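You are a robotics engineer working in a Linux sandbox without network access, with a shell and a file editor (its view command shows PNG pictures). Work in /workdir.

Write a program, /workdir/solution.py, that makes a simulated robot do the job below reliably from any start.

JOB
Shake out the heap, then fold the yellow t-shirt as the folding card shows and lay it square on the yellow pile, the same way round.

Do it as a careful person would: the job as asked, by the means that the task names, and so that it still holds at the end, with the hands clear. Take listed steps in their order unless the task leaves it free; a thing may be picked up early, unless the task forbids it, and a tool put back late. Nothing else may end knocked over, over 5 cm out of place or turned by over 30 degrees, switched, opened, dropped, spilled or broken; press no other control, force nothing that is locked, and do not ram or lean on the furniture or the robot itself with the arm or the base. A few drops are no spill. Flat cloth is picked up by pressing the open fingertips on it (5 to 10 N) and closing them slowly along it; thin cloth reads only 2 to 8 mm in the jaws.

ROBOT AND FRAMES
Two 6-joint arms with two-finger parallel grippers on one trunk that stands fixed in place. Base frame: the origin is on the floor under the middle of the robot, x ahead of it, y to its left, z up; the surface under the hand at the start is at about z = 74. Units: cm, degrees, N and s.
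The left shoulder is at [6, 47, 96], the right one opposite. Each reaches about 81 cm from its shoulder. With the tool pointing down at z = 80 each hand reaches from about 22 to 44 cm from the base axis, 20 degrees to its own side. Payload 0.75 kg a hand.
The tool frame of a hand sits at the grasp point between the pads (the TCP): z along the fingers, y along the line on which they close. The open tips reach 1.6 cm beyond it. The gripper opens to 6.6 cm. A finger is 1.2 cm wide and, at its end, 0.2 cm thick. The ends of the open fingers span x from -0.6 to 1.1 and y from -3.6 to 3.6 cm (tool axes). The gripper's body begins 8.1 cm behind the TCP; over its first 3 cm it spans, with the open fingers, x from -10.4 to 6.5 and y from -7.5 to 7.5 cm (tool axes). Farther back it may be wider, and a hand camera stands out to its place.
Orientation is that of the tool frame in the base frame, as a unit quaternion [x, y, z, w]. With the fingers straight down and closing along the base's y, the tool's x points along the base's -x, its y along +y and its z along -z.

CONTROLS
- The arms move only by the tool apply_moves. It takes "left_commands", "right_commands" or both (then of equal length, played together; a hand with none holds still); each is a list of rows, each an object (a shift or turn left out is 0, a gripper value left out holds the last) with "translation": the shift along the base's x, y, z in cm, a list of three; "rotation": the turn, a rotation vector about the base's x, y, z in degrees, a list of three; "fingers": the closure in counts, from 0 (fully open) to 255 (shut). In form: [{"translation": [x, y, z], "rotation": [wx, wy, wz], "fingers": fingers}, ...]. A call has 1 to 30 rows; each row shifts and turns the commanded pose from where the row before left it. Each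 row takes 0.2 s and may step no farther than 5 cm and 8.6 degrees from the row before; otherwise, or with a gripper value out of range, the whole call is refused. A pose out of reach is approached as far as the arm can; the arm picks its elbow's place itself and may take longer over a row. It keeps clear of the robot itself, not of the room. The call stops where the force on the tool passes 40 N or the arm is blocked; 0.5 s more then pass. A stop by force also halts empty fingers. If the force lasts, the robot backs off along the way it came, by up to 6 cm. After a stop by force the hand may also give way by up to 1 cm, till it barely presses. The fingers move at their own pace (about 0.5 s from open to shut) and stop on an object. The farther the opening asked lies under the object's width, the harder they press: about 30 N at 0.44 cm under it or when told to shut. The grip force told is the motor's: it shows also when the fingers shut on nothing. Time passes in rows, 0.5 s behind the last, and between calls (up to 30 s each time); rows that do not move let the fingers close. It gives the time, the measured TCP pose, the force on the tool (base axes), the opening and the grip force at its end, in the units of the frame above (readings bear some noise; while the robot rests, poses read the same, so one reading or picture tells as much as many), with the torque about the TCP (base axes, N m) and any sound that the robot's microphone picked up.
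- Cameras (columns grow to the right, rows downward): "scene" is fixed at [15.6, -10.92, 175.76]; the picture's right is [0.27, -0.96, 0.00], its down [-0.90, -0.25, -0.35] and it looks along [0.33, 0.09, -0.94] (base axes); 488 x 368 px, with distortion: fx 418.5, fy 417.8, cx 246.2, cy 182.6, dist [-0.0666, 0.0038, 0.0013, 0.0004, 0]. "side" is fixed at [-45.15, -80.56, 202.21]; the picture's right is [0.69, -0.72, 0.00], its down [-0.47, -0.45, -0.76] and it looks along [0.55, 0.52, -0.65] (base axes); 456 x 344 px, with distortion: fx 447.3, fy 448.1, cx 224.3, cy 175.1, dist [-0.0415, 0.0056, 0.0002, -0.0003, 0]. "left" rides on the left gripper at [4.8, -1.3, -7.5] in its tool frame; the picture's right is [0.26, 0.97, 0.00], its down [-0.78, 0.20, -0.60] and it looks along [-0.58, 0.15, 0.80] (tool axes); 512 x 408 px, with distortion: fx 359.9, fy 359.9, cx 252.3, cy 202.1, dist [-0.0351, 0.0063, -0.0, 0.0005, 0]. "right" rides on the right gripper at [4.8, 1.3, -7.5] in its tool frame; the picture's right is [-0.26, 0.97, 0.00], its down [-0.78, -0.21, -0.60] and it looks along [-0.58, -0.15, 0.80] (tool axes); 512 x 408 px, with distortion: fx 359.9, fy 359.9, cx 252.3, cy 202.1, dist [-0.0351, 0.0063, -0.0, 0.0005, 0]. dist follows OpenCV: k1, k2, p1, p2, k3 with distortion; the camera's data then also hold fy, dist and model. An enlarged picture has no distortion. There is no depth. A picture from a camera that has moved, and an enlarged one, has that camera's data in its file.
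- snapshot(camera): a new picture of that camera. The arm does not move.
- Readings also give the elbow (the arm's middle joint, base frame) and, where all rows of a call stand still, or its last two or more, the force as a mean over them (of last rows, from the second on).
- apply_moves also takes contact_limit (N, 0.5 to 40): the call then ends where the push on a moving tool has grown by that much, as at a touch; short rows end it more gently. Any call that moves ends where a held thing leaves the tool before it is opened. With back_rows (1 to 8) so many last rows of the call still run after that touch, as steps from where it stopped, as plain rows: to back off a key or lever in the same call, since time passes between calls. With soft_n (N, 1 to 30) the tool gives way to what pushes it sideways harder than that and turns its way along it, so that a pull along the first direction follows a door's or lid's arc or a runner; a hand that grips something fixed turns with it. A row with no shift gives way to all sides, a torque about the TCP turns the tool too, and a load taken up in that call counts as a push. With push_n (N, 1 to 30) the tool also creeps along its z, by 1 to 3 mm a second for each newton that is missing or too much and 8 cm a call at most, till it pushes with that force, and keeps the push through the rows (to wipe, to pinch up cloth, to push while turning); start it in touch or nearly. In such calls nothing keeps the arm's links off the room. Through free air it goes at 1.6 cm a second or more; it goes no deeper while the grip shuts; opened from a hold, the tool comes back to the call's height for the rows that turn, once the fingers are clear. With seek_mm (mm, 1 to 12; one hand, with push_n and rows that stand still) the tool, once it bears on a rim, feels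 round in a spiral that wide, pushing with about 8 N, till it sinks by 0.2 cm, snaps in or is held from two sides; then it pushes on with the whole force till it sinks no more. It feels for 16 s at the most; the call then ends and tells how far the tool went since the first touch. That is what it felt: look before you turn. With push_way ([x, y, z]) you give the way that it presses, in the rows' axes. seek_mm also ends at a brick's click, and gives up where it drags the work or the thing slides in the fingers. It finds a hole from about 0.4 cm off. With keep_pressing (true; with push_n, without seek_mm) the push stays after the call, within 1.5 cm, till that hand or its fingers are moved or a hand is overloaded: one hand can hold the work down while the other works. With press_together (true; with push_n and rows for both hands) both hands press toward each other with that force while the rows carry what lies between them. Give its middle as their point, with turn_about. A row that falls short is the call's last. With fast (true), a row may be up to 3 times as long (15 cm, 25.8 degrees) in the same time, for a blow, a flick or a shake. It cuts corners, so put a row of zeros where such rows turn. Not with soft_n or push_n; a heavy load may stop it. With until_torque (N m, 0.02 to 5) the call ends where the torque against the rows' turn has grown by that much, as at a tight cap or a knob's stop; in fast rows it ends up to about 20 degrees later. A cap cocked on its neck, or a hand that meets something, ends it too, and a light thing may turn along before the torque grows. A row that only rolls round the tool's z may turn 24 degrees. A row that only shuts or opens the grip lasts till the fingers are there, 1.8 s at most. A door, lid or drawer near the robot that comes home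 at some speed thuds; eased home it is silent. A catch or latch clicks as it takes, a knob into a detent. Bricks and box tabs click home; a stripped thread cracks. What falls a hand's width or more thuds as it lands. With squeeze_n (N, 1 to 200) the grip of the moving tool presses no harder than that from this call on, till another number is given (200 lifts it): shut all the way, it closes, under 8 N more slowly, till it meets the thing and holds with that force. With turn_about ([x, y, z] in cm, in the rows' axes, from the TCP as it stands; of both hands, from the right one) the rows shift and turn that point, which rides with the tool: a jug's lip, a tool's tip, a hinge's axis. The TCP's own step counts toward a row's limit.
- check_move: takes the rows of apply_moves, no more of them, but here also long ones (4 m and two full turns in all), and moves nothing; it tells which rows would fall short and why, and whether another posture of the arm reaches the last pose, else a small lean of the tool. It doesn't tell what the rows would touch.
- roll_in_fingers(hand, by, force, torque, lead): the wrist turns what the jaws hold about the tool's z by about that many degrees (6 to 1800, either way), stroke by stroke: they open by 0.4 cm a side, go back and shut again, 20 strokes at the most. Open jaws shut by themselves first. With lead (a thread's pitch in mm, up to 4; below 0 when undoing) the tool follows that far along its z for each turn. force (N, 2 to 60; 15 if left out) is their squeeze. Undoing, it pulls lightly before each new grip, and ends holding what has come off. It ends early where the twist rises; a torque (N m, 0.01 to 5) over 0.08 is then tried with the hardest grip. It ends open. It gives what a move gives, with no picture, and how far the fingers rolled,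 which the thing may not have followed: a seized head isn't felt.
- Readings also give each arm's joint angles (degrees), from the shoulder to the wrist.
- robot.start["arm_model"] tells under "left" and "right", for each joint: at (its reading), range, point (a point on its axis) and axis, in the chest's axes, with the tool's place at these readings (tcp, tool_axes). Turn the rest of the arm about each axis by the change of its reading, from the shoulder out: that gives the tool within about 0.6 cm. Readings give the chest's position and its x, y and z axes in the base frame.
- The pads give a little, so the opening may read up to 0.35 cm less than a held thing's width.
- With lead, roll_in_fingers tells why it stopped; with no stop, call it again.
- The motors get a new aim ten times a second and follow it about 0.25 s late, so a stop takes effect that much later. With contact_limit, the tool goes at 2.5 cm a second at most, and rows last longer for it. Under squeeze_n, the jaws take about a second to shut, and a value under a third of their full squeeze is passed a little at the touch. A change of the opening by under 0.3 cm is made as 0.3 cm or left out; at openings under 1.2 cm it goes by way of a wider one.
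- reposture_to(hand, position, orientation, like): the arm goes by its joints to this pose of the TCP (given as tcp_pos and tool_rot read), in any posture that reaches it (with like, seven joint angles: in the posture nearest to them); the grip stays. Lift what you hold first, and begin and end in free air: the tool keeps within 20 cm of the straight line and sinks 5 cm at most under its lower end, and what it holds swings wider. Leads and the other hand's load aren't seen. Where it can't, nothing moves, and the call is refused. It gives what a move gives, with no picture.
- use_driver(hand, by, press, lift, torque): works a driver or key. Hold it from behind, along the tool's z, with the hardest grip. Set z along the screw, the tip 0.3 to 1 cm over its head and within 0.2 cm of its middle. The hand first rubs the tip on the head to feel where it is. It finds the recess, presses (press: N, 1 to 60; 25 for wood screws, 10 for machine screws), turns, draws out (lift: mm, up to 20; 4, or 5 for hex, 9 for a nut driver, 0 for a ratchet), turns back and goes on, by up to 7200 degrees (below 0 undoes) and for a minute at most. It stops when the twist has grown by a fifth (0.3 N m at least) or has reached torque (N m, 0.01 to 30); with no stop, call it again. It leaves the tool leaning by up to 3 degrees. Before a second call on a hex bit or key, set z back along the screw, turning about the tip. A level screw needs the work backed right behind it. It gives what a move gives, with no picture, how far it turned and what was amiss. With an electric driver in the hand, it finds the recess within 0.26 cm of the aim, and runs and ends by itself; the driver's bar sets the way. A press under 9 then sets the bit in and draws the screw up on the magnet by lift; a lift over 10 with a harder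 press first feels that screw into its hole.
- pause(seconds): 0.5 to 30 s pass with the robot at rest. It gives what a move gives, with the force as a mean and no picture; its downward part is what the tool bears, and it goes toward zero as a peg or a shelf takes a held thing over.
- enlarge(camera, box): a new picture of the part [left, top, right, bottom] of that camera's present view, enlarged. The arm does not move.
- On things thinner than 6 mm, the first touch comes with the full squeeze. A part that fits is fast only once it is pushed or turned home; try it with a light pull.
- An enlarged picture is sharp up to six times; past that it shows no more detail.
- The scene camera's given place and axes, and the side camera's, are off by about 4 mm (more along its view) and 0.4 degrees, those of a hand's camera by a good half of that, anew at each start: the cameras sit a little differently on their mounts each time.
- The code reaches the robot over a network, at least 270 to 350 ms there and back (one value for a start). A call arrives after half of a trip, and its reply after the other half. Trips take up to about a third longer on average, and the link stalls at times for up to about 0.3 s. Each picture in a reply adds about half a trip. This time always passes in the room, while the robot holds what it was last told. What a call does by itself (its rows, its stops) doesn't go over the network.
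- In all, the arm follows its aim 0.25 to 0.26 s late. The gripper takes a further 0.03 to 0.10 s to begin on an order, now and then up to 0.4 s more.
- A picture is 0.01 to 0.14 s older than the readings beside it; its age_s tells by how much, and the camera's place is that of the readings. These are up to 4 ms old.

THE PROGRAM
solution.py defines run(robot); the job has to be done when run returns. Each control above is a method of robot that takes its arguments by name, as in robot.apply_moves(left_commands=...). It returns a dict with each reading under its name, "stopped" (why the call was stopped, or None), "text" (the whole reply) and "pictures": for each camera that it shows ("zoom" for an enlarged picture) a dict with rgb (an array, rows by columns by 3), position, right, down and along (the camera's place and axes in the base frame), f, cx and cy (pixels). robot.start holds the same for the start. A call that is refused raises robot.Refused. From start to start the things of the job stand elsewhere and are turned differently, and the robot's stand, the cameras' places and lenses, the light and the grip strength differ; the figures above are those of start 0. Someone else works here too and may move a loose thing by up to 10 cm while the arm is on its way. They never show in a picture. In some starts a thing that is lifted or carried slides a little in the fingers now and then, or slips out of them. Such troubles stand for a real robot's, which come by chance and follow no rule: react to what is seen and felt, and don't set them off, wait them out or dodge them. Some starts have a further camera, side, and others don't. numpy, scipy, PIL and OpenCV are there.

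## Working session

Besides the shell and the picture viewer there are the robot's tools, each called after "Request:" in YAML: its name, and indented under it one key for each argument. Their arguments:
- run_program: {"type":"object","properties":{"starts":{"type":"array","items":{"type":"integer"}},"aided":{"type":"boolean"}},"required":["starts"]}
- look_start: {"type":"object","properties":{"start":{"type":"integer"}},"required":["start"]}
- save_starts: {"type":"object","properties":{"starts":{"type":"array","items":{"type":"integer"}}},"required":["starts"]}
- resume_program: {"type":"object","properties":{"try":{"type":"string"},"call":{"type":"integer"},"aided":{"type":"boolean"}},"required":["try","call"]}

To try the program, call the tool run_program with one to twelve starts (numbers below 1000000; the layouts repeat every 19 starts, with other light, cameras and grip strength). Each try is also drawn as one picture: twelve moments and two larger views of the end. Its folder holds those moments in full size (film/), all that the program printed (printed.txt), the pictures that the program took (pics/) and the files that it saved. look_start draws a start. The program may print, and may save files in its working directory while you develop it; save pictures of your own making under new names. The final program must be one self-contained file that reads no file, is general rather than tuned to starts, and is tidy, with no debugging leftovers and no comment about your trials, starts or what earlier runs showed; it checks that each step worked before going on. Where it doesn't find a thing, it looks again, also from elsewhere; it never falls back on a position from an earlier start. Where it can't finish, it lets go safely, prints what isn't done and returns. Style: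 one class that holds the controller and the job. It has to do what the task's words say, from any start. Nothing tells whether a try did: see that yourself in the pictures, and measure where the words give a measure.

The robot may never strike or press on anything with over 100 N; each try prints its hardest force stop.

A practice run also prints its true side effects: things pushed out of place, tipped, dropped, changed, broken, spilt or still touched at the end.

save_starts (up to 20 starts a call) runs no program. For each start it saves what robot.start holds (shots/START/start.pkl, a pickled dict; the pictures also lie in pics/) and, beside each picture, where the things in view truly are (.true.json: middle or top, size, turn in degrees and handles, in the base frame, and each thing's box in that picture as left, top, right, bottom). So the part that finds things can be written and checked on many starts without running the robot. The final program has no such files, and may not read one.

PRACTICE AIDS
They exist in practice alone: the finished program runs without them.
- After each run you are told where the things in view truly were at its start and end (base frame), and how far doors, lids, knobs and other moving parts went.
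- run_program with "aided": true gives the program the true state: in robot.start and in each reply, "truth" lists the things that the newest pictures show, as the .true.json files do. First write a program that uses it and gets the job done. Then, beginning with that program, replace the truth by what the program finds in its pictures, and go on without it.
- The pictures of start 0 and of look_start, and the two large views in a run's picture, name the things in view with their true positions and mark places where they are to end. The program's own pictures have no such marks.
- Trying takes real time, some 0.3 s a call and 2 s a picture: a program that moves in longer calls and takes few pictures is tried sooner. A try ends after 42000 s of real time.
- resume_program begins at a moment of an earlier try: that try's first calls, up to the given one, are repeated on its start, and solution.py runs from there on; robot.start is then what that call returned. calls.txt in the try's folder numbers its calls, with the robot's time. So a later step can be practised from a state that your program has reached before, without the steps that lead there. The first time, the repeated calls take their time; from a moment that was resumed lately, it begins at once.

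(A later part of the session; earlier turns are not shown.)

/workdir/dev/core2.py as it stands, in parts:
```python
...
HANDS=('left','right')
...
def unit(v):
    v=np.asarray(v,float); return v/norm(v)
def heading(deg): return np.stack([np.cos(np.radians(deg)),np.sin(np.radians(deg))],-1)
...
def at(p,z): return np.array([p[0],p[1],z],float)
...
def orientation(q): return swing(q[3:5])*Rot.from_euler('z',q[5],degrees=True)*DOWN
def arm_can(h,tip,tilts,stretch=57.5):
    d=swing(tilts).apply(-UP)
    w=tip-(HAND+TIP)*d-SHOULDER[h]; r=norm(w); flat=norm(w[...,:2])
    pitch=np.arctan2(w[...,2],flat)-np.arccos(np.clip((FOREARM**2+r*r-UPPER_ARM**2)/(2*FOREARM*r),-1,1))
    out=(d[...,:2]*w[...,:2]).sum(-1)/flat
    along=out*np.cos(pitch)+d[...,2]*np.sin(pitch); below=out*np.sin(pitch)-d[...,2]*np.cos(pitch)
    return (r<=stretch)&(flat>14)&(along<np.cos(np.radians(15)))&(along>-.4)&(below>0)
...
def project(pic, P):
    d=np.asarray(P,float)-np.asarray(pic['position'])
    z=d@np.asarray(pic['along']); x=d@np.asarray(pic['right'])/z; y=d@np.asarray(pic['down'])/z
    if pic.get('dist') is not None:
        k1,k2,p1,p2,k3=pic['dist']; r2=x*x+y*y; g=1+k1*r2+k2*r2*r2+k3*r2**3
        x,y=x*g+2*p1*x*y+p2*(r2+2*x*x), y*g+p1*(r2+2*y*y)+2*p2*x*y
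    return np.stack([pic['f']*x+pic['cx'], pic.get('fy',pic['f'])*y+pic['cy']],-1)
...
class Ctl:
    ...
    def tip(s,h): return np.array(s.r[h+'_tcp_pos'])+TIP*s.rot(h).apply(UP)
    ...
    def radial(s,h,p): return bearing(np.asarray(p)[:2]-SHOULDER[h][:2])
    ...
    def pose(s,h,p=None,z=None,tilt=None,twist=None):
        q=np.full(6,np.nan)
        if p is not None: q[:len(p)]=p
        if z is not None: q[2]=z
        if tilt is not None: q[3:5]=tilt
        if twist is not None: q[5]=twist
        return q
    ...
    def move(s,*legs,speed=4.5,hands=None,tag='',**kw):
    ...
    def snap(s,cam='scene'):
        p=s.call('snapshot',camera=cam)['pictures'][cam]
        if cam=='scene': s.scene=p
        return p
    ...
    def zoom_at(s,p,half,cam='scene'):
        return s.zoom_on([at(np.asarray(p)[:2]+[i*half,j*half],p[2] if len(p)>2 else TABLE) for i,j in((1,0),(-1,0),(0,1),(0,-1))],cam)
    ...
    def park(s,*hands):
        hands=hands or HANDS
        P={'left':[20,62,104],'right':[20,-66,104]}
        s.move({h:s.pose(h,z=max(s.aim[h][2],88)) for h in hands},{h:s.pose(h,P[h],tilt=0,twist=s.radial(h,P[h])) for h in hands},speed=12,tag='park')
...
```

View /workdir/tmp/b.png

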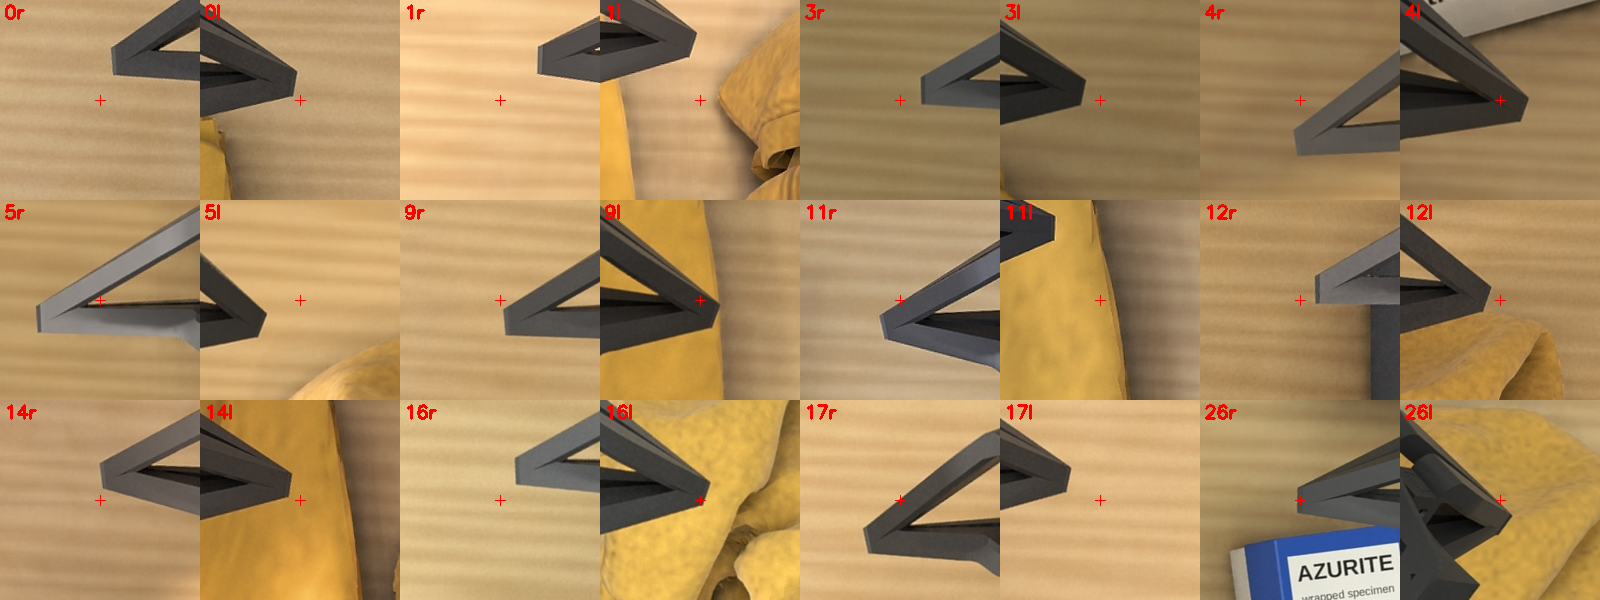

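```bash
cd /workdir; python - <<'E'
import pickle,pprint
d=pickle.load(open('shots/0/start.pkl','rb')); pprint.pprint(d['arm_model'],width=200,compact=True)
E
cat > dev/e7.py <<'E'
def run(robot):
    s=Ctl(robot); s.park(); s.snap(); rng=np.random.default_rng(5); out=[]
    cam=np.array(s.scene['position']); H,W=s.scene['rgb'].shape[:2]
    T={t['name']:t for t in robot.start['truth'][::-1]}
    def rec(h,kind,pic):
        out.append(dict(h=h,kind=kind,tip=s.tip(h),quat=s.r[h+'_tool_rot'],q=s.r[h+'_joint angles'],pic=pic,cmd=s.cmd[h].copy(),F=s.r[h+'_contact_force']))
    for h in HANDS:
        n=0
        while n<30:
            p=np.array([rng.uniform(34,52),rng.uniform(-18,35) if h=='left' else rng.uniform(-35,12),rng.uniform(88,93)])
            tilt=heading(rng.uniform(-180,180))*rng.uniform(15,55); tw=s.radial(h,p)+rng.uniform(-50,50)
            if not arm_can(h,p,tilt[None])[0]: continue
            q=np.r_[p,tilt,tw]; v=orientation(q).inv().apply(unit(cam-p))
            uv=project(s.scene,p)
            if not(20<uv[0]<W-20 and 20<uv[1]<H-20): continue
            if v[2]<-np.cos(np.radians(42)) or abs(v[1])<.45: continue
            s.move({h:q,'open':0},{'rows':1},speed=10); rec(h,'tip',s.zoom_at(s.tip(h),6)); n+=1
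            if n%10==0:
                for d in([0,4,0,0,0,0],[0,-4,0,0,0,0],[4,0,0,0,0,0],[-4,0,0,0,0,0],[0,0,4,0,0,0],[0,0,-3,0,0,0],[0,0,0,0,0,20],[0,0,0,0,0,-20]):
                    s.move({h:q+d},{'rows':1},{h:q},{'rows':1}); rec(h,'back',s.zoom_at(s.tip(h),6))
        things=[T['folded yellow t-shirt']] if h=='left' else [t for k,t in T.items() if 'box' in k][:1]
        for t in things:
            c=np.array(t['centre'])
            s.move({h:s.pose(h,z=95,tilt=0)},speed=10)
            for dz,dt in((12,0),(7,0),(7,45),(7,-45),(3.5,0)):
                s.move({h:s.pose(h,at(c,c[2]+dz+1),tilt=0,twist=s.radial(h,c)+dt),'open':4},{'rows':1}); rec(h,'hand',s.snap(h))
        s.park(h)
    zs=[s.zoom_at(T['folded yellow t-shirt']['centre'],18)]
    pickle.dump((out,zs,robot.start['truth'],robot.start['arm_model']),open('cal.pkl','wb'))
E
cat dev/core2.py dev/e7.py > solution.py; cat dev/mock.py | head -60
```

```text
{'left': {'at': [54.26, 27.88, 0.0, 66.23, 0.13, 87.25, 53.89],
          'axis': [[0.0, 0.0, -1.0], [0.8117, 0.5841, 0.0], [0.0, 0.0, 0.0], [0.8117, 0.5841, 0.0], [-0.5826, 0.8096, 0.0718], [0.8116, 0.5843, -0.0022], [0.0157, -0.0181, 0.9997]],
          'point': [[6.0, 47.0, -4.8], [6.0, 47.0, 0.0], [6.0, 47.0, 0.0], [17.27, 31.34, 23.73], [28.92, 15.15, 22.3], [34.75, 7.05, 21.58], [34.58, 7.24, 11.11]],
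          'range': [[-175.0, 175.0], [-104.0, 70.0], [0.0, 0.0], [2.0, 178.0], [-175.0, 175.0], [-105.0, 126.0], [-175.0, 175.0]],
          'slides': [False, False, False, False, False, False, False],
          'tcp': [34.44, 7.41, 1.61],
          'tool_axes': [[-0.9999, 0.0055, 0.015], [0.0057, 0.9998, 0.018], [-0.0149, 0.0181, -0.9997]]},
 'right': {'at': [34.48, 5.26, 0.0, 85.12, 0.01, 90.83, 34.19],
           'axis': [[0.0, 0.0, 1.0], [-0.5662, 0.8243, 0.0], [0.0, 0.0, 0.0], [-0.5662, 0.8243, 0.0], [0.8243, 0.5662, -0.0066], [-0.5662, 0.8243, 0.0002], [-0.0174, -0.0118, -0.9998]],
           'point': [[6.0, -47.0, -4.81], [6.0, -47.0, 0.0], [6.0, -47.0, 0.0], [13.15, -42.09, 29.33], [29.64, -30.76, 29.2], [37.88, -25.1, 29.13], [37.7, -25.22, 18.66]],
           'range': [[-175.0, 175.0], [-104.0, 70.0], [0.0, 0.0], [2.0, 178.0], [-175.0, 175.0], [-105.0, 126.0], [-175.0, 175.0]],
           'slides': [False, False, False, False, False, False, False],
           'tcp': [37.54, -25.34, 9.16],
           'tool_axes': [[-0.9999, -0.0042, 0.0167], [-0.0043, 0.9999, -0.0117], [-0.0166, -0.0118, -0.9998]]}}
"""Kinematics-free stand-in for the robot, to catch plain errors before a real run."""
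import pickle,sys,os,json,numpy as np,copy
from scipy.spatial.transform import Rotation as Rot
class Mock:
    class Refused(Exception): pass
    def __init__(s,start):
        s.start=pickle.load(open(f'/workdir/shots/{start}/start.pkl','rb'))
        s.start['truth']=json.load(open(f'/workdir/shots/{start}/pics/000_scene.true.json'))['things']
        s.r={k:copy.deepcopy(v) for k,v in s.start.items() if k!='pictures'}; s.r['pictures']={}
    def apply_moves(s,left_commands=None,right_commands=None,fast=False,**kw):
        if left_commands and right_commands: assert len(left_commands)==len(right_commands)
        s.r=dict(s.r)
        for h,rows in(('left',left_commands),('right',right_commands)):
            if not rows: continue
            assert 1<=len(rows)<=30
            for row in rows:
                t=np.array(row.get('translation',[0,0,0])); w=np.array(row.get('rotation',[0,0,0]))
                assert np.linalg.norm(t)<=(15 if fast else 5) and np.linalg.norm(w)<=(25.8 if fast else 8.6),row
                s.r[h+'_tcp_pos']=np.round(s.r[h+'_tcp_pos']+t,3).tolist()
                s.r[h+'_tool_rot']=(Rot.from_rotvec(w,degrees=True)*Rot.from_quat(s.r[h+'_tool_rot'])).as_quat().tolist()
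                if 'fingers' in row: assert 0<=row['fingers']<=255; s.r[h+'_gripper_width']=max(.3,6.6*(1-row['fingers']/255))
        s.r['time_s']=round(s.r['time_s']+.2*len(left_commands or right_commands)+.9,1)
        return s.r
    def snapshot(s,camera): return {'pictures':{camera:s.start['pictures'][camera]},'stopped':None,'text':''}
    def enlarge(s,camera,box): return {'pictures':{'zoom':s.start['pictures'][camera]},'stopped':None,'text':''}
    def pause(s,seconds): return s.r
if __name__=='__main__':
    d='/workdir/tmp/mock/start'+sys.argv[1]; os.makedirs(d,exist_ok=True); os.chdir(d)
    sys.path.insert(0,'/workdir'); import solution
    solution.run(Mock(int(sys.argv[1])))
```

```bash
cd /workdir; for s in 0 11 17 26; do timeout 120 python dev/mock.py $s && echo ok; done
```

```text
ok
ok
ok
ok
```

Request:
run_program:
  starts: [0,1,3,4,5,9,11,12,14,16,17,26]
  aided: true

```text
start 0: the program ran to its end; ended at 298 s after 243 calls; force stops 0; side effects: none; picture: runs/010_start0/film.png
truly, at the start (base frame, cm): yellow t-shirt middle [40.8, -9.1, 77.5], its own corners (two of the hem, then the upper outer ends) [[42.4, -15.5, 74.1], [38.4, -9.7, 74.1], [43.3, 1.2, 74.1], [45.0, -7.3, 74.1]], the middle of its top edge [43.2, -7.9, 81.6], 17% lying open; folded yellow t-shirt middle [40.5, 24.6, 77.1], turned -85.0 degrees; folded yellow t-shirt middle [41.7, 25.4, 75.0], turned -88.0 degrees; malachite box middle [33.5, -52.6, 75.7], turned -96.0 degrees; azurite box middle [42.7, -52.6, 75.7], turned -83.0 degrees; folding card middle [73.0, 14.4, 88.5], turned -95.0 degrees
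truly, at the end (base frame, cm): yellow t-shirt middle [40.8, -9.1, 77.5], its own corners (two of the hem, then the upper outer ends) [[42.4, -15.5, 74.1], [38.4, -9.7, 74.1], [43.3, 1.2, 74.1], [45.0, -7.3, 74.1]], the middle of its top edge [43.2, -7.9, 81.6], 17% lying open; amethyst box middle [33.5, -62.8, 75.7], turned -85.0 degrees; malachite box middle [33.5, -52.6, 75.7], turned -96.0 degrees; brown carton left bottom flap middle [35.0, -78.5, 74.8], turned to 0.0 degrees (shut 90.0, open 0.0); pyrite box middle [42.7, -62.8, 75.7], turned -93.0 degrees; brown carton front bottom flap middle [34.6, -82.0, 74.2], turned to 0.0 degrees (shut 90.0, open 0.0); azurite box middle [42.7, -52.6, 75.7], turned -83.0 degrees; brown carton left wall middle [43.0, -78.5, 74.8], turned to 2.0 degrees (shut 90.0, open 0.0); brown carton back bottom flap middle [34.6, -96.0, 75.1], turned to 0.0 degrees (shut 90.0, open 0.0)
truly, parts that move: brown carton left wall turns from 90 (shut) to 0 (open) degrees: 2 at the start, 2 to 2 on the way, 2 at the end; brown carton left top flap turns from 90 (shut) to 0 (open) degrees: 0 at the start, 0 to 0 on the way, 0 at the end; brown carton front top flap turns from 90 (shut) to 0 (open) degrees: 0 at the start, 0 to 0 on the way, 0 at the end; brown carton left bottom flap turns from 90 (shut) to 0 (open) degrees: 0 at the start, 0 to 0 on the way, 0 at the end; brown carton front bottom flap turns from 90 (shut) to 0 (open) degrees: 0 at the start, 0 to 0 on the way, 0 at the end; brown carton back wall turns from 90 (shut) to 0 (open) degrees: 178 at the start, 178 to 178 on the way, 178 at the end; brown carton back bottom flap turns from 90 (shut) to 0 (open) degrees: 0 at the start, 0 to 0 on the way, 0 at the end; brown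 carton back top flap turns from 90 (shut) to 0 (open) degrees: 0 at the start, 0 to 0 on the way, 0 at the end

start 1: the program ran to its end; ended at 288 s after 232 calls; force stops 0; side effects: none; picture: runs/010_start1/film.png
truly, at the start (base frame, cm): yellow t-shirt middle [46.6, -0.7, 77.5], its own corners (two of the hem, then the upper outer ends) [[51.2, -5.3, 74.1], [44.9, -2.4, 74.1], [43.4, 9.5, 74.1], [49.2, 3.1, 74.1]], the middle of its top edge [48.0, 1.6, 81.6], 17% lying open; folded yellow t-shirt middle [46.7, 21.5, 77.1], turned -80.0 degrees; folded yellow t-shirt middle [47.8, 22.8, 75.0], turned -83.0 degrees
truly, at the end (base frame, cm): yellow t-shirt middle [46.6, -0.7, 77.5], its own corners (two of the hem, then the upper outer ends) [[51.2, -5.3, 74.1], [44.9, -2.4, 74.1], [43.4, 9.5, 74.1], [49.2, 3.1, 74.1]], the middle of its top edge [48.0, 1.6, 81.6], 17% lying open; amethyst box middle [33.5, -62.8, 75.7], turned -85.0 degrees; malachite box middle [33.5, -52.6, 75.7], turned -96.0 degrees; brown carton left bottom flap middle [35.0, -78.5, 74.8], turned to 0.0 degrees (shut 90.0, open 0.0); pyrite box middle [42.7, -62.8, 75.7], turned -93.0 degrees; brown carton front bottom flap middle [34.6, -82.0, 74.2], turned to 0.0 degrees (shut 90.0, open 0.0); azurite box middle [42.7, -52.6, 75.7], turned -83.0 degrees; brown carton left wall middle [43.0, -78.5, 74.8], turned to 2.0 degrees (shut 90.0, open 0.0); brown carton middle [43.0, -82.0, 74.2], turned -90.0 degrees
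truly, parts that move: brown carton left bottom flap turns from 90 (shut) to 0 (open) degrees: 0 at the start, 0 to 0 on the way, 0 at the end; brown carton left top flap turns from 90 (shut) to 0 (open) degrees: 0 at the start, 0 to 0 on the way, 0 at the end; brown carton front bottom flap turns from 90 (shut) to 0 (open) degrees: 0 at the start, 0 to 0 on the way, 0 at the end; brown carton left wall turns from 90 (shut) to 0 (open) degrees: 2 at the start, 2 to 2 on the way, 2 at the end

start 3: the program ran to its end; ended at 267 s after 232 calls; force stops 0; side effects: none; picture: runs/010_start3/film.png
truly, at the start (base frame, cm): yellow t-shirt middle [44.9, -8.4, 77.5], its own corners (two of the hem, then the upper outer ends) [[47.4, -14.4, 74.1], [42.6, -9.3, 74.1], [45.9, 2.2, 74.1], [48.7, -5.9, 74.1]], the middle of its top edge [47.1, -6.7, 81.6], 17% lying open; folded yellow t-shirt middle [40.7, 22.7, 77.1], turned -85.0 degrees; folded yellow t-shirt middle [41.9, 23.5, 75.0], turned -87.0 degrees
truly, at the end (base frame, cm): yellow t-shirt middle [44.9, -8.4, 77.5], its own corners (two of the hem, then the upper outer ends) [[47.4, -14.4, 74.1], [42.6, -9.3, 74.1], [45.9, 2.2, 74.1], [48.7, -5.9, 74.1]], the middle of its top edge [47.1, -6.7, 81.6], 17% lying open; amethyst box middle [33.5, -62.8, 75.7], turned -85.0 degrees; malachite box middle [33.5, -52.6, 75.7], turned -96.0 degrees; brown carton left bottom flap middle [35.0, -78.5, 74.8], turned to 0.0 degrees (shut 90.0, open 0.0); pyrite box middle [42.7, -62.8, 75.7], turned -93.0 degrees; brown carton front bottom flap middle [34.6, -82.0, 74.2], turned to 0.0 degrees (shut 90.0, open 0.0); azurite box middle [42.7, -52.6, 75.7], turned -83.0 degrees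; brown carton left wall middle [43.0, -78.5, 74.8], turned to 2.0 degrees (shut 90.0, open 0.0); brown carton middle [43.0, -82.0, 74.2], turned -90.0 degrees
truly, parts that move: brown carton left bottom flap turns from 90 (shut) to 0 (open) degrees: 0 at the start, 0 to 0 on the way, 0 at the end; brown carton front bottom flap turns from 90 (shut) to 0 (open) degrees: 0 at the start, 0 to 0 on the way, 0 at the end; brown carton left wall turns from 90 (shut) to 0 (open) degrees: 2 at the start, 2 to 2 on the way, 2 at the end

start 4: the program ran to its end; ended at 272 s after 232 calls; force stops 0; side effects: none; picture: runs/010_start4/film.png
truly, at the start (base frame, cm): yellow t-shirt middle [39.3, -1.8, 77.5], its own corners (two of the hem, then the upper outer ends) [[40.6, -8.1, 74.1], [36.9, -2.3, 74.1], [42.3, 8.4, 74.1], [43.6, -0.1, 74.1]], the middle of its top edge [41.7, -0.6, 81.6], 17% lying open; folded yellow t-shirt middle [37.4, 36.2, 77.1], turned -85.0 degrees; folded yellow t-shirt middle [38.6, 37.1, 75.0], turned -87.0 degrees; folding card middle [67.6, 3.0, 88.5], turned -74.0 degrees
truly, at the end (base frame, cm): yellow t-shirt middle [39.3, -1.8, 77.5], its own corners (two of the hem, then the upper outer ends) [[40.6, -8.1, 74.1], [36.9, -2.3, 74.1], [42.3, 8.4, 74.1], [43.6, -0.1, 74.1]], the middle of its top edge [41.7, -0.6, 81.6], 17% lying open; amethyst box middle [28.5, -57.8, 75.7], turned -85.0 degrees; brown carton left bottom flap middle [30.0, -73.5, 74.8], turned to 0.0 degrees (shut 90.0, open 0.0); brown carton front bottom flap middle [29.6, -77.0, 74.2], turned to 0.0 degrees (shut 90.0, open 0.0); pyrite box middle [37.7, -57.8, 75.7], turned -93.0 degrees; malachite box middle [28.5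, -47.6, 75.7], turned -96.0 degrees; brown carton left wall middle [38.0, -73.5, 74.8], turned to 2.0 degrees (shut 90.0, open 0.0); brown carton middle [38.0, -77.0, 74.2], turned -90.0 degrees; azurite box middle [37.7, -47.6, 75.7], turned -83.0 degrees; brown carton left top flap middle [46.0, -73.5, 74.8], turned to 0.0 degrees (shut 90.0, open 0.0); folded yellow t-shirt middle [37.4, 36.2, 77.1], turned -85.0 degrees; brown carton front top flap middle [46.4, -77.0, 74.2], turned to 0.0 degrees (shut 90.0, open 0.0); folded yellow t-shirt middle [38.6, 37.1, 75.0], turned -87.0 degrees
truly, parts that move: brown carton left bottom flap turns from 90 (shut) to 0 (open) degrees: 0 at the start, 0 to 0 on the way, 0 at the end; brown carton front bottom flap turns from 90 (shut) to 0 (open) degrees: 0 at the start, 0 to 0 on the way, 0 at the end; brown carton left wall turns from 90 (shut) to 0 (open) degrees: 2 at the start, 2 to 2 on the way, 2 at the end; brown carton left top flap turns from 90 (shut) to 0 (open) degrees: 0 at the start, 0 to 0 on the way, 0 at the end; brown carton front top flap turns from 90 (shut) to 0 (open) degrees: 0 at the start, 0 to 0 on the way, 0 at the end

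start 5: the program ran to its end; ended at 286 s after 243 calls; force stops 0; side effects: none; picture: runs/010_start5/film.png
truly, at the start (base frame, cm): yellow t-shirt middle [41.0, 1.0, 77.5], its own corners (two of the hem, then the upper outer ends) [[45.1, -4.0, 74.1], [39.1, -0.5, 74.1], [38.9, 11.5, 74.1], [44.0, 4.5, 74.1]], the middle of its top edge [42.6, 3.2, 81.6], 17% lying open; folded yellow t-shirt middle [46.2, 42.4, 77.1], turned -90.0 degrees; folded yellow t-shirt middle [47.1, 42.8, 75.0], turned -92.0 degrees; folding card middle [79.0, 29.4, 88.5], turned -98.0 degrees; malachite box middle [33.5, -42.6, 75.7], turned -96.0 degrees; azurite box middle [42.7, -42.6, 75.7], turned -83.0 degrees
truly, at the end (base frame, cm): yellow t-shirt middle [41.0, 1.0, 77.5], its own corners (two of the hem, then the upper outer ends) [[45.1, -4.0, 74.1], [39.1, -0.5, 74.1], [38.9, 11.5, 74.1], [44.0, 4.5, 74.1]], the middle of its top edge [42.6, 3.2, 81.6], 17% lying open; brown carton left bottom flap middle [35.0, -68.5, 74.8], turned to 0.0 degrees (shut 90.0, open 0.0); brown carton front bottom flap middle [34.6, -72.0, 74.2], turned to 0.0 degrees (shut 90.0, open 0.0); amethyst box middle [33.5, -52.8, 75.7], turned -85.0 degrees; brown carton left wall middle [43.0, -68.5, 74.8], turned to 2.0 degrees (shut 90.0, open 0.0); brown carton back bottom flap middle [34.6, -86.0, 75.1], turned to 0.0 degrees (shut 90.0, open 0.0); brown carton middle [43.0, -72.0, 74.2], turned -90.0 degrees; pyrite box middle [42.7, -52.8, 75.7], turned -93.0 degrees; malachite box middle [33.5, -42.6, 75.7], turned -96.0 degrees; brown carton back wall middle [43.0, -86.0, 75.1], turned to 178.0 degrees (shut 90.0, open 0.0); brown carton left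 top flap middle [51.0, -68.5, 74.8], turned to 0.0 degrees (shut 90.0, open 0.0); folded yellow t-shirt middle [46.2, 42.4, 77.1], turned -90.0 degrees; azurite box middle [42.7, -42.6, 75.7], turned -83.0 degrees
truly, parts that move: brown carton left bottom flap turns from 90 (shut) to 0 (open) degrees: 0 at the start, 0 to 0 on the way, 0 at the end; brown carton front bottom flap turns from 90 (shut) to 0 (open) degrees: 0 at the start, 0 to 0 on the way, 0 at the end; brown carton left wall turns from 90 (shut) to 0 (open) degrees: 2 at the start, 2 to 2 on the way, 2 at the end; brown carton back bottom flap turns from 90 (shut) to 0 (open) degrees: 0 at the start, 0 to 0 on the way, 0 at the end; brown carton back wall turns from 90 (shut) to 0 (open) degrees: 178 at the start, 178 to 178 on the way, 178 at the end; brown carton left top flap turns from 90 (shut) to 0 (open) degrees: 0 at the start, 0 to 0 on the way, 0 at the end; brown carton front top flap turns from 90 (shut) to 0 (open) degrees: 0 at the start, 0 to 0 on the way, 0 at the end

start 9: the program ran to its end; ended at 281 s after 243 calls; force stops 0; side effects: none; picture: runs/010_start9/film.png
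truly, at the start (base frame, cm): yellow t-shirt middle [48.5, -10.9, 77.5], its own corners (two of the hem, then the upper outer ends) [[50.7, -17.1, 74.1], [46.2, -11.8, 74.1], [50.0, -0.4, 74.1], [52.5, -8.7, 74.1]], the middle of its top edge [50.7, -9.4, 81.6], 17% lying open; folded yellow t-shirt middle [50.2, 18.7, 77.1], turned -83.0 degrees; folded yellow t-shirt middle [51.4, 19.7, 75.0], turned -86.0 degrees; malachite box middle [38.5, -57.6, 75.7], turned -96.0 degrees; azurite box middle [47.7, -57.6, 75.7], turned -83.0 degrees
truly, at the end (base frame, cm): yellow t-shirt middle [48.5, -10.9, 77.5], its own corners (two of the hem, then the upper outer ends) [[50.7, -17.1, 74.1], [46.2, -11.8, 74.1], [50.0, -0.4, 74.1], [52.5, -8.7, 74.1]], the middle of its top edge [50.7, -9.4, 81.6], 17% lying open; amethyst box middle [38.5, -67.8, 75.7], turned -85.0 degrees; malachite box middle [38.5, -57.6, 75.7], turned -96.0 degrees; pyrite box middle [47.7, -67.8, 75.7], turned -93.0 degrees; brown carton left bottom flap middle [40.0, -83.5, 74.8], turned to 0.0 degrees (shut 90.0, open 0.0); azurite box middle [47.7, -57.6, 75.7], turned -83.0 degrees; brown carton front bottom flap middle [39.6, -87.0, 74.2], turned to 0.0 degrees (shut 90.0, open 0.0)
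truly, parts that move: brown carton left bottom flap turns from 90 (shut) to 0 (open) degrees: 0 at the start, 0 to 0 on the way, 0 at the end; brown carton front bottom flap turns from 90 (shut) to 0 (open) degrees: 0 at the start, 0 to 0 on the way, 0 at the end; brown carton left wall turns from 90 (shut) to 0 (open) degrees: 2 at the start, 2 to 2 on the way, 2 at the end; brown carton left top flap turns from 90 (shut) to 0 (open) degrees: 0 at the start, 0 to 0 on the way, 0 at the end; brown carton front top flap turns from 90 (shut) to 0 (open) degrees: 0 at the start, 0 to 0 on the way, 0 at the end; brown carton back wall turns from 90 (shut) to 0 (open) degrees: 178 at the start, 178 to 178 on the way, 178 at the end

start 11: the program ran to its end; ended at 290 s after 243 calls; force stops 0; side effects: none; picture: runs/010_start11/film.png
truly, at the start (base frame, cm): yellow t-shirt middle [46.3, -10.3, 77.5], its own corners (two of the hem, then the upper outer ends) [[48.3, -16.5, 74.1], [44.0, -11.0, 74.1], [48.2, 0.2, 74.1], [50.4, -8.1, 74.1]], the middle of its top edge [48.6, -8.8, 81.6], 17% lying open; folded yellow t-shirt middle [44.8, 21.5, 77.1], turned -81.0 degrees; folded yellow t-shirt middle [46.0, 22.7, 75.0], turned -84.0 degrees; malachite box middle [33.5, -62.6, 75.7], turned -96.0 degrees; folding card middle [76.3, 7.4, 88.5], turned -70.0 degrees; azurite box middle [42.7, -62.6, 75.7], turned -83.0 degrees
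truly, at the end (base frame, cm): yellow t-shirt middle [46.3, -10.3, 77.5], its own corners (two of the hem, then the upper outer ends) [[48.3, -16.5, 74.1], [44.0, -11.0, 74.1], [48.2, 0.2, 74.1], [50.4, -8.1, 74.1]], the middle of its top edge [48.6, -8.8, 81.6], 17% lying open; malachite box middle [33.5, -62.6, 75.7], turned -96.0 degrees; amethyst box middle [33.5, -72.8, 75.7], turned -85.0 degrees; azurite box middle [42.7, -62.6, 75.7], turned -83.0 degrees; pyrite box middle [42.7, -72.8, 75.7], turned -93.0 degrees; brown carton left bottom flap middle [35.0, -88.5, 74.8], turned to 0.0 degrees (shut 90.0, open 0.0); brown carton front bottom flap middle [34.6, -92.0, 74.2], turned to 0.0 degrees (shut 90.0, open 0.0); brown carton left wall middle [43.0, -88.5, 74.8], turned to 2.0 degrees (shut 90.0, open 0.0)
truly, parts that move: brown carton left bottom flap turns from 90 (shut) to 0 (open) degrees: 0 at the start, 0 to 0 on the way, 0 at the end; brown carton front bottom flap turns from 90 (shut) to 0 (open) degrees: 0 at the start, 0 to 0 on the way, 0 at the end; brown carton left wall turns from 90 (shut) to 0 (open) degrees: 2 at the start, 2 to 2 on the way, 2 at the end; brown carton left top flap turns from 90 (shut) to 0 (open) degrees: 0 at the start, 0 to 0 on the way, 0 at the end; brown carton front top flap turns from 90 (shut) to 0 (open) degrees: 0 at the start, 0 to 0 on the way, 0 at the end; brown carton back wall turns from 90 (shut) to 0 (open) degrees: 178 at the start, 178 to 178 on the way, 178 at the end

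start 12: the program ran to its end; ended at 282 s after 243 calls; force stops 0; side effects: none; picture: runs/010_start12/film.png
truly, at the start (base frame, cm): yellow t-shirt middle [43.2, 12.0, 77.5], its own corners (two of the hem, then the upper outer ends) [[46.9, 6.6, 74.1], [41.2, 10.6, 74.1], [42.0, 22.5, 74.1], [46.5, 15.2, 74.1]], the middle of its top edge [45.0, 14.0, 81.6], 17% lying open; folded yellow t-shirt middle [39.4, 39.2, 77.1], turned -90.0 degrees; folded yellow t-shirt middle [40.3, 39.5, 75.0], turned -93.0 degrees; folding card middle [70.9, 28.2, 88.5], turned -97.0 degrees; azurite box middle [37.7, -37.6, 75.7], turned -83.0 degrees; malachite box middle [28.5, -37.6, 75.7], turned -96.0 degrees
truly, at the end (base frame, cm): yellow t-shirt middle [43.2, 12.0, 77.5], its own corners (two of the hem, then the upper outer ends) [[46.9, 6.6, 74.1], [41.2, 10.6, 74.1], [42.0, 22.5, 74.1], [46.5, 15.2, 74.1]], the middle of its top edge [45.0, 14.0, 81.6], 17% lying open; brown carton left bottom flap middle [30.0, -63.5, 74.8], turned to 0.0 degrees (shut 90.0, open 0.0); brown carton front bottom flap middle [29.6, -67.0, 74.2], turned to 0.0 degrees (shut 90.0, open 0.0); brown carton left wall middle [38.0, -63.5, 74.8], turned to 2.0 degrees (shut 90.0, open 0.0); brown carton back bottom flap middle [29.6, -81.0, 75.1], turned to 0.0 degrees (shut 90.0, open 0.0); brown carton back wall middle [38.0, -81.0, 75.1], turned to 178.0 degrees (shut 90.0, open 0.0); pyrite box middle [37.7, -47.8, 75.7], turned -93.0 degrees; brown carton left top flap middle [46.0, -63.5, 74.8], turned to 0.0 degrees (shut 90.0, open 0.0); folded yellow t-shirt middle [39.4, 39.2, 77.1], turned -90.0 degrees; malachite box middle [28.5, -37.6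, 75.7], turned -96.0 degrees; folded yellow t-shirt middle [40.3, 39.5, 75.0], turned -93.0 degrees; brown carton back top flap middle [46.4, -81.0, 75.1], turned to 0.0 degrees (shut 90.0, open 0.0); azurite box middle [37.7, -37.6, 75.7], turned -83.0 degrees
truly, parts that move: brown carton front top flap turns from 90 (shut) to 0 (open) degrees: 0 at the start, 0 to 0 on the way, 0 at the end; brown carton left bottom flap turns from 90 (shut) to 0 (open) degrees: 0 at the start, 0 to 0 on the way, 0 at the end; brown carton left wall turns from 90 (shut) to 0 (open) degrees: 2 at the start, 2 to 2 on the way, 2 at the end; brown carton front bottom flap turns from 90 (shut) to 0 (open) degrees: 0 at the start, 0 to 0 on the way, 0 at the end; brown carton left top flap turns from 90 (shut) to 0 (open) degrees: 0 at the start, 0 to 0 on the way, 0 at the end; brown carton back bottom flap turns from 90 (shut) to 0 (open) degrees: 0 at the start, 0 to 0 on the way, 0 at the end; brown carton back wall turns from 90 (shut) to 0 (open) degrees: 178 at the start, 178 to 178 on the way, 178 at the end; brown carton back top flap turns from 90 (shut) to 0 (open) degrees: 0 at the start, 0 to 0 on the way, 0 at the end

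start 14: the program ran to its end; ended at 283 s after 243 calls; force stops 0; side effects: none; picture: runs/010_start14/film.png
truly, at the start (base frame, cm): yellow t-shirt middle [48.4, -2.7, 77.5], its own corners (two of the hem, then the upper outer ends) [[52.3, -7.9, 74.1], [46.4, -4.1, 74.1], [46.8, 7.8, 74.1], [51.5, 0.6, 74.1]], the middle of its top edge [50.1, -0.6, 81.6], 17% lying open; folded yellow t-shirt middle [46.1, 20.3, 77.1], turned -83.0 degrees; folded yellow t-shirt middle [47.3, 21.4, 75.0], turned -85.0 degrees; azurite box middle [47.7, -57.6, 75.7], turned -83.0 degrees; label feeder middle [63.6, -63.0, 77.7], turned -90.0 degrees; pyrite box middle [47.7, -67.8, 75.7], turned -93.0 degrees; amethyst box middle [38.5, -67.8, 75.7], turned -85.0 degrees
truly, at the end (base frame, cm): yellow t-shirt middle [48.4, -2.7, 77.5], its own corners (two of the hem, then the upper outer ends) [[52.3, -7.9, 74.1], [46.4, -4.1, 74.1], [46.8, 7.8, 74.1], [51.5, 0.6, 74.1]], the middle of its top edge [50.1, -0.6, 81.6], 17% lying open; amethyst box middle [38.5, -67.8, 75.7], turned -85.0 degrees; malachite box middle [38.5, -57.6, 75.7], turned -96.0 degrees; brown carton left bottom flap middle [40.0, -83.5, 74.8], turned to 0.0 degrees (shut 90.0, open 0.0); pyrite box middle [47.7, -67.8, 75.7], turned -93.0 degrees; azurite box middle [47.7, -57.6, 75.7], turned -83.0 degrees; brown carton front bottom flap middle [39.6, -87.0, 74.2], turned to 0.0 degrees (shut 90.0, open 0.0); brown carton left wall middle [48.0, -83.5, 74.8], turned to 2.0 degrees (shut 90.0, open 0.0)
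truly, parts that move: brown carton left bottom flap turns from 90 (shut) to 0 (open) degrees: 0 at the start, 0 to 0 on the way, 0 at the end; brown carton front bottom flap turns from 90 (shut) to 0 (open) degrees: 0 at the start, 0 to 0 on the way, 0 at the end; brown carton left wall turns from 90 (shut) to 0 (open) degrees: 2 at the start, 2 to 2 on the way, 2 at the end; brown carton left top flap turns from 90 (shut) to 0 (open) degrees: 0 at the start, 0 to 0 on the way, 0 at the end; brown carton front top flap turns from 90 (shut) to 0 (open) degrees: 0 at the start, 0 to 0 on the way, 0 at the end; brown carton back bottom flap turns from 90 (shut) to 0 (open) degrees: 0 at the start, 0 to 0 on the way, 0 at the end; brown carton back wall turns from 90 (shut) to 0 (open) degrees: 178 at the start, 178 to 178 on the way, 178 at the end; brown carton back top flap turns from 90 (shut) to 0 (open) degrees: 0 at the start, 0 to 0 on the way, 0 at the end

start 16: the program ran to its end; ended at 302 s after 243 calls; force stops 0; side effects: none; picture: runs/010_start16/film.png
truly, at the start (base frame, cm): yellow t-shirt middle [49.2, 9.1, 77.5], its own corners (two of the hem, then the upper outer ends) [[53.4, 4.1, 74.1], [47.3, 7.5, 74.1], [46.9, 19.4, 74.1], [52.1, 12.6, 74.1]], the middle of its top edge [50.8, 11.3, 81.6], 17% lying open; folded yellow t-shirt middle [44.1, 31.8, 77.1], turned -83.0 degrees; folded yellow t-shirt middle [45.3, 32.7, 75.0], turned -86.0 degrees; malachite box middle [33.5, -42.6, 75.7], turned -96.0 degrees; folding card middle [73.7, 20.7, 88.5], turned -101.0 degrees; azurite box middle [42.7, -42.6, 75.7], turned -83.0 degrees
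truly, at the end (base frame, cm): yellow t-shirt middle [49.2, 9.1, 77.5], its own corners (two of the hem, then the upper outer ends) [[53.4, 4.1, 74.1], [47.3, 7.5, 74.1], [46.9, 19.4, 74.1], [52.1, 12.6, 74.1]], the middle of its top edge [50.8, 11.3, 81.6], 17% lying open; brown carton left bottom flap middle [35.0, -68.5, 74.8], turned to 0.0 degrees (shut 90.0, open 0.0); amethyst box middle [33.5, -52.8, 75.7], turned -85.0 degrees; brown carton front bottom flap middle [34.6, -72.0, 74.2], turned to 0.0 degrees (shut 90.0, open 0.0); brown carton left wall middle [43.0, -68.5, 74.8], turned to 2.0 degrees (shut 90.0, open 0.0); brown carton middle [43.0, -72.0, 74.2], turned -90.0 degrees; brown carton back bottom flap middle [34.6, -86.0, 75.1], turned to 0.0 degrees (shut 90.0, open 0.0); pyrite box middle [42.7, -52.8, 75.7], turned -93.0 degrees; malachite box middle [33.5, -42.6, 75.7], turned -96.0 degrees; brown carton back wall middle [43.0, -86.0, 75.1], turned to 178.0 degrees (shut 90.0, open 0.0); brown carton left top flap middle [51.0, -68.5, 74.8], turned to 0.0 degrees (shut 90.0, open 0.0); azurite box middle [42.7, -42.6, 75.7], turned -83.0 degrees
truly, parts that move: brown carton left wall turns from 90 (shut) to 0 (open) degrees: 2 at the start, 2 to 2 on the way, 2 at the end; brown carton left top flap turns from 90 (shut) to 0 (open) degrees: 0 at the start, 0 to 0 on the way, 0 at the end; brown carton front top flap turns from 90 (shut) to 0 (open) degrees: 0 at the start, 0 to 0 on the way, 0 at the end; brown carton left bottom flap turns from 90 (shut) to 0 (open) degrees: 0 at the start, 0 to 0 on the way, 0 at the end; brown carton back wall turns from 90 (shut) to 0 (open) degrees: 178 at the start, 178 to 178 on the way, 178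 at the end; brown carton back bottom flap turns from 90 (shut) to 0 (open) degrees: 0 at the start, 0 to 0 on the way, 0 at the end; brown carton front bottom flap turns from 90 (shut) to 0 (open) degrees: 0 at the start, 0 to 0 on the way, 0 at the end

start 17: the program ran to its end; ended at 285 s after 243 calls; force stops 0; side effects: none; picture: runs/010_start17/film.png
truly, at the start (base frame, cm): yellow t-shirt middle [39.3, -3.4, 77.5], its own corners (two of the hem, then the upper outer ends) [[41.0, -9.7, 74.1], [36.9, -4.1, 74.1], [41.8, 6.9, 74.1], [43.5, -1.5, 74.1]], the middle of its top edge [41.7, -2.1, 81.6], 17% lying open; folded yellow t-shirt middle [38.4, 34.9, 77.1], turned -100.0 degrees; folded yellow t-shirt middle [39.4, 34.5, 75.0], turned -103.0 degrees; folding card middle [69.3, 21.8, 88.5], turned -77.0 degrees; malachite box middle [28.5, -47.6, 75.7], turned -96.0 degrees; azurite box middle [37.7, -47.6, 75.7], turned -83.0 degrees
truly, at the end (base frame, cm): yellow t-shirt middle [39.3, -3.4, 77.5], its own corners (two of the hem, then the upper outer ends) [[41.0, -9.7, 74.1], [36.9, -4.1, 74.1], [41.8, 6.9, 74.1], [43.5, -1.5, 74.1]], the middle of its top edge [41.7, -2.1, 81.6], 17% lying open; amethyst box middle [28.5, -57.8, 75.7], turned -85.0 degrees; brown carton left bottom flap middle [30.0, -73.5, 74.8], turned to 0.0 degrees (shut 90.0, open 0.0); brown carton front bottom flap middle [29.6, -77.0, 74.2], turned to 0.0 degrees (shut 90.0, open 0.0); pyrite box middle [37.7, -57.8, 75.7], turned -93.0 degrees; malachite box middle [28.5, -47.6, 75.7], turned -96.0 degrees; brown carton left wall middle [38.0, -73.5, 74.8], turned to 2.0 degrees (shut 90.0, open 0.0); brown carton middle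 [38.0, -77.0, 74.2], turned -90.0 degrees; azurite box middle [37.7, -47.6, 75.7], turned -83.0 degrees; brown carton back bottom flap middle [29.6, -91.0, 75.1], turned to 0.0 degrees (shut 90.0, open 0.0); brown carton left top flap middle [46.0, -73.5, 74.8], turned to 0.0 degrees (shut 90.0, open 0.0); brown carton front top flap middle [46.4, -77.0, 74.2], turned to 0.0 degrees (shut 90.0, open 0.0); folded yellow t-shirt middle [38.4, 34.9, 77.1], turned -100.0 degrees; brown carton back wall middle [38.0, -91.0, 75.1], turned to 178.0 degrees (shut 90.0, open 0.0)
truly, parts that move: brown carton left bottom flap turns from 90 (shut) to 0 (open) degrees: 0 at the start, 0 to 0 on the way, 0 at the end; brown carton front bottom flap turns from 90 (shut) to 0 (open) degrees: 0 at the start, 0 to 0 on the way, 0 at the end; brown carton left wall turns from 90 (shut) to 0 (open) degrees: 2 at the start, 2 to 2 on the way, 2 at the end; brown carton back bottom flap turns from 90 (shut) to 0 (open) degrees: 0 at the start, 0 to 0 on the way, 0 at the end; brown carton left top flap turns from 90 (shut) to 0 (open) degrees: 0 at the start, 0 to 0 on the way, 0 at the end; brown carton back wall turns from 90 (shut) to 0 (open) degrees: 178 at the start, 178 to 178 on the way, 178 at the end; brown carton front top flap turns from 90 (shut) to 0 (open) degrees: 0 at the start, 0 to 0 on the way, 0 at the end

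start 26: the program ran to its end; ended at 298 s after 243 calls; force stops 0; side effects: none; picture: runs/010_start26/film.png
truly, at the start (base frame, cm): yellow t-shirt middle [44.1, 7.4, 77.5], its own corners (two of the hem, then the upper outer ends) [[46.2, 1.2, 74.1], [41.8, 6.6, 74.1], [45.7, 17.9, 74.1], [48.1, 9.6, 74.1]], the middle of its top edge [46.4, 8.8, 81.6], 17% lying open; folded yellow t-shirt middle [52.7, 39.7, 77.1], turned -100.0 degrees; folded yellow t-shirt middle [53.7, 39.2, 75.0], turned -102.0 degrees; malachite box middle [38.5, -37.6, 75.7], turned -96.0 degrees; azurite box middle [47.7, -37.6, 75.7], turned -83.0 degrees
truly, at the end (base frame, cm): yellow t-shirt middle [44.1, 7.4, 77.5], its own corners (two of the hem, then the upper outer ends) [[46.2, 1.2, 74.1], [41.8, 6.6, 74.1], [45.7, 17.9, 74.1], [48.1, 9.6, 74.1]], the middle of its top edge [46.4, 8.8, 81.6], 17% lying open; brown carton left bottom flap middle [40.0, -63.5, 74.8], turned to 0.0 degrees (shut 90.0, open 0.0); brown carton front bottom flap middle [39.6, -67.0, 74.2], turned to 0.0 degrees (shut 90.0, open 0.0); amethyst box middle [38.5, -47.8, 75.7], turned -85.0 degrees; brown carton back bottom flap middle [39.6, -81.0, 75.1], turned to 0.0 degrees (shut 90.0, open 0.0); brown carton left wall middle [48.0, -63.5, 74.8], turned to 2.0 degrees (shut 90.0, open 0.0); brown carton middle [48.0, -67.0, 74.2], turned -90.0 degrees; brown carton back wall middle [48.0, -81.0, 75.1], turned to 178.0 degrees (shut 90.0, open 0.0); pyrite box middle [47.7, -47.8, 75.7], turned -93.0 degrees
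truly, parts that move: brown carton left bottom flap turns from 90 (shut) to 0 (open) degrees: 0 at the start, 0 to 0 on the way, 0 at the end; brown carton left wall turns from 90 (shut) to 0 (open) degrees: 2 at the start, 2 to 2 on the way, 2 at the end; brown carton back wall turns from 90 (shut) to 0 (open) degrees: 178 at the start, 178 to 178 on the way, 178 at the end; brown carton left top flap turns from 90 (shut) to 0 (open) degrees: 0 at the start, 0 to 0 on the way, 0 at the end; brown carton front top flap turns from 90 (shut) to 0 (open) degrees: 0 at the start, 0 to 0 on the way, 0 at the end; brown carton front bottom flap turns from 90 (shut) to 0 (open) degrees: 0 at the start, 0 to 0 on the way, 0 at the end; brown carton back bottom flap turns from 90 (shut) to 0 (open) degrees: 0 at the start, 0 to 0 on the way, 0 at the end
```

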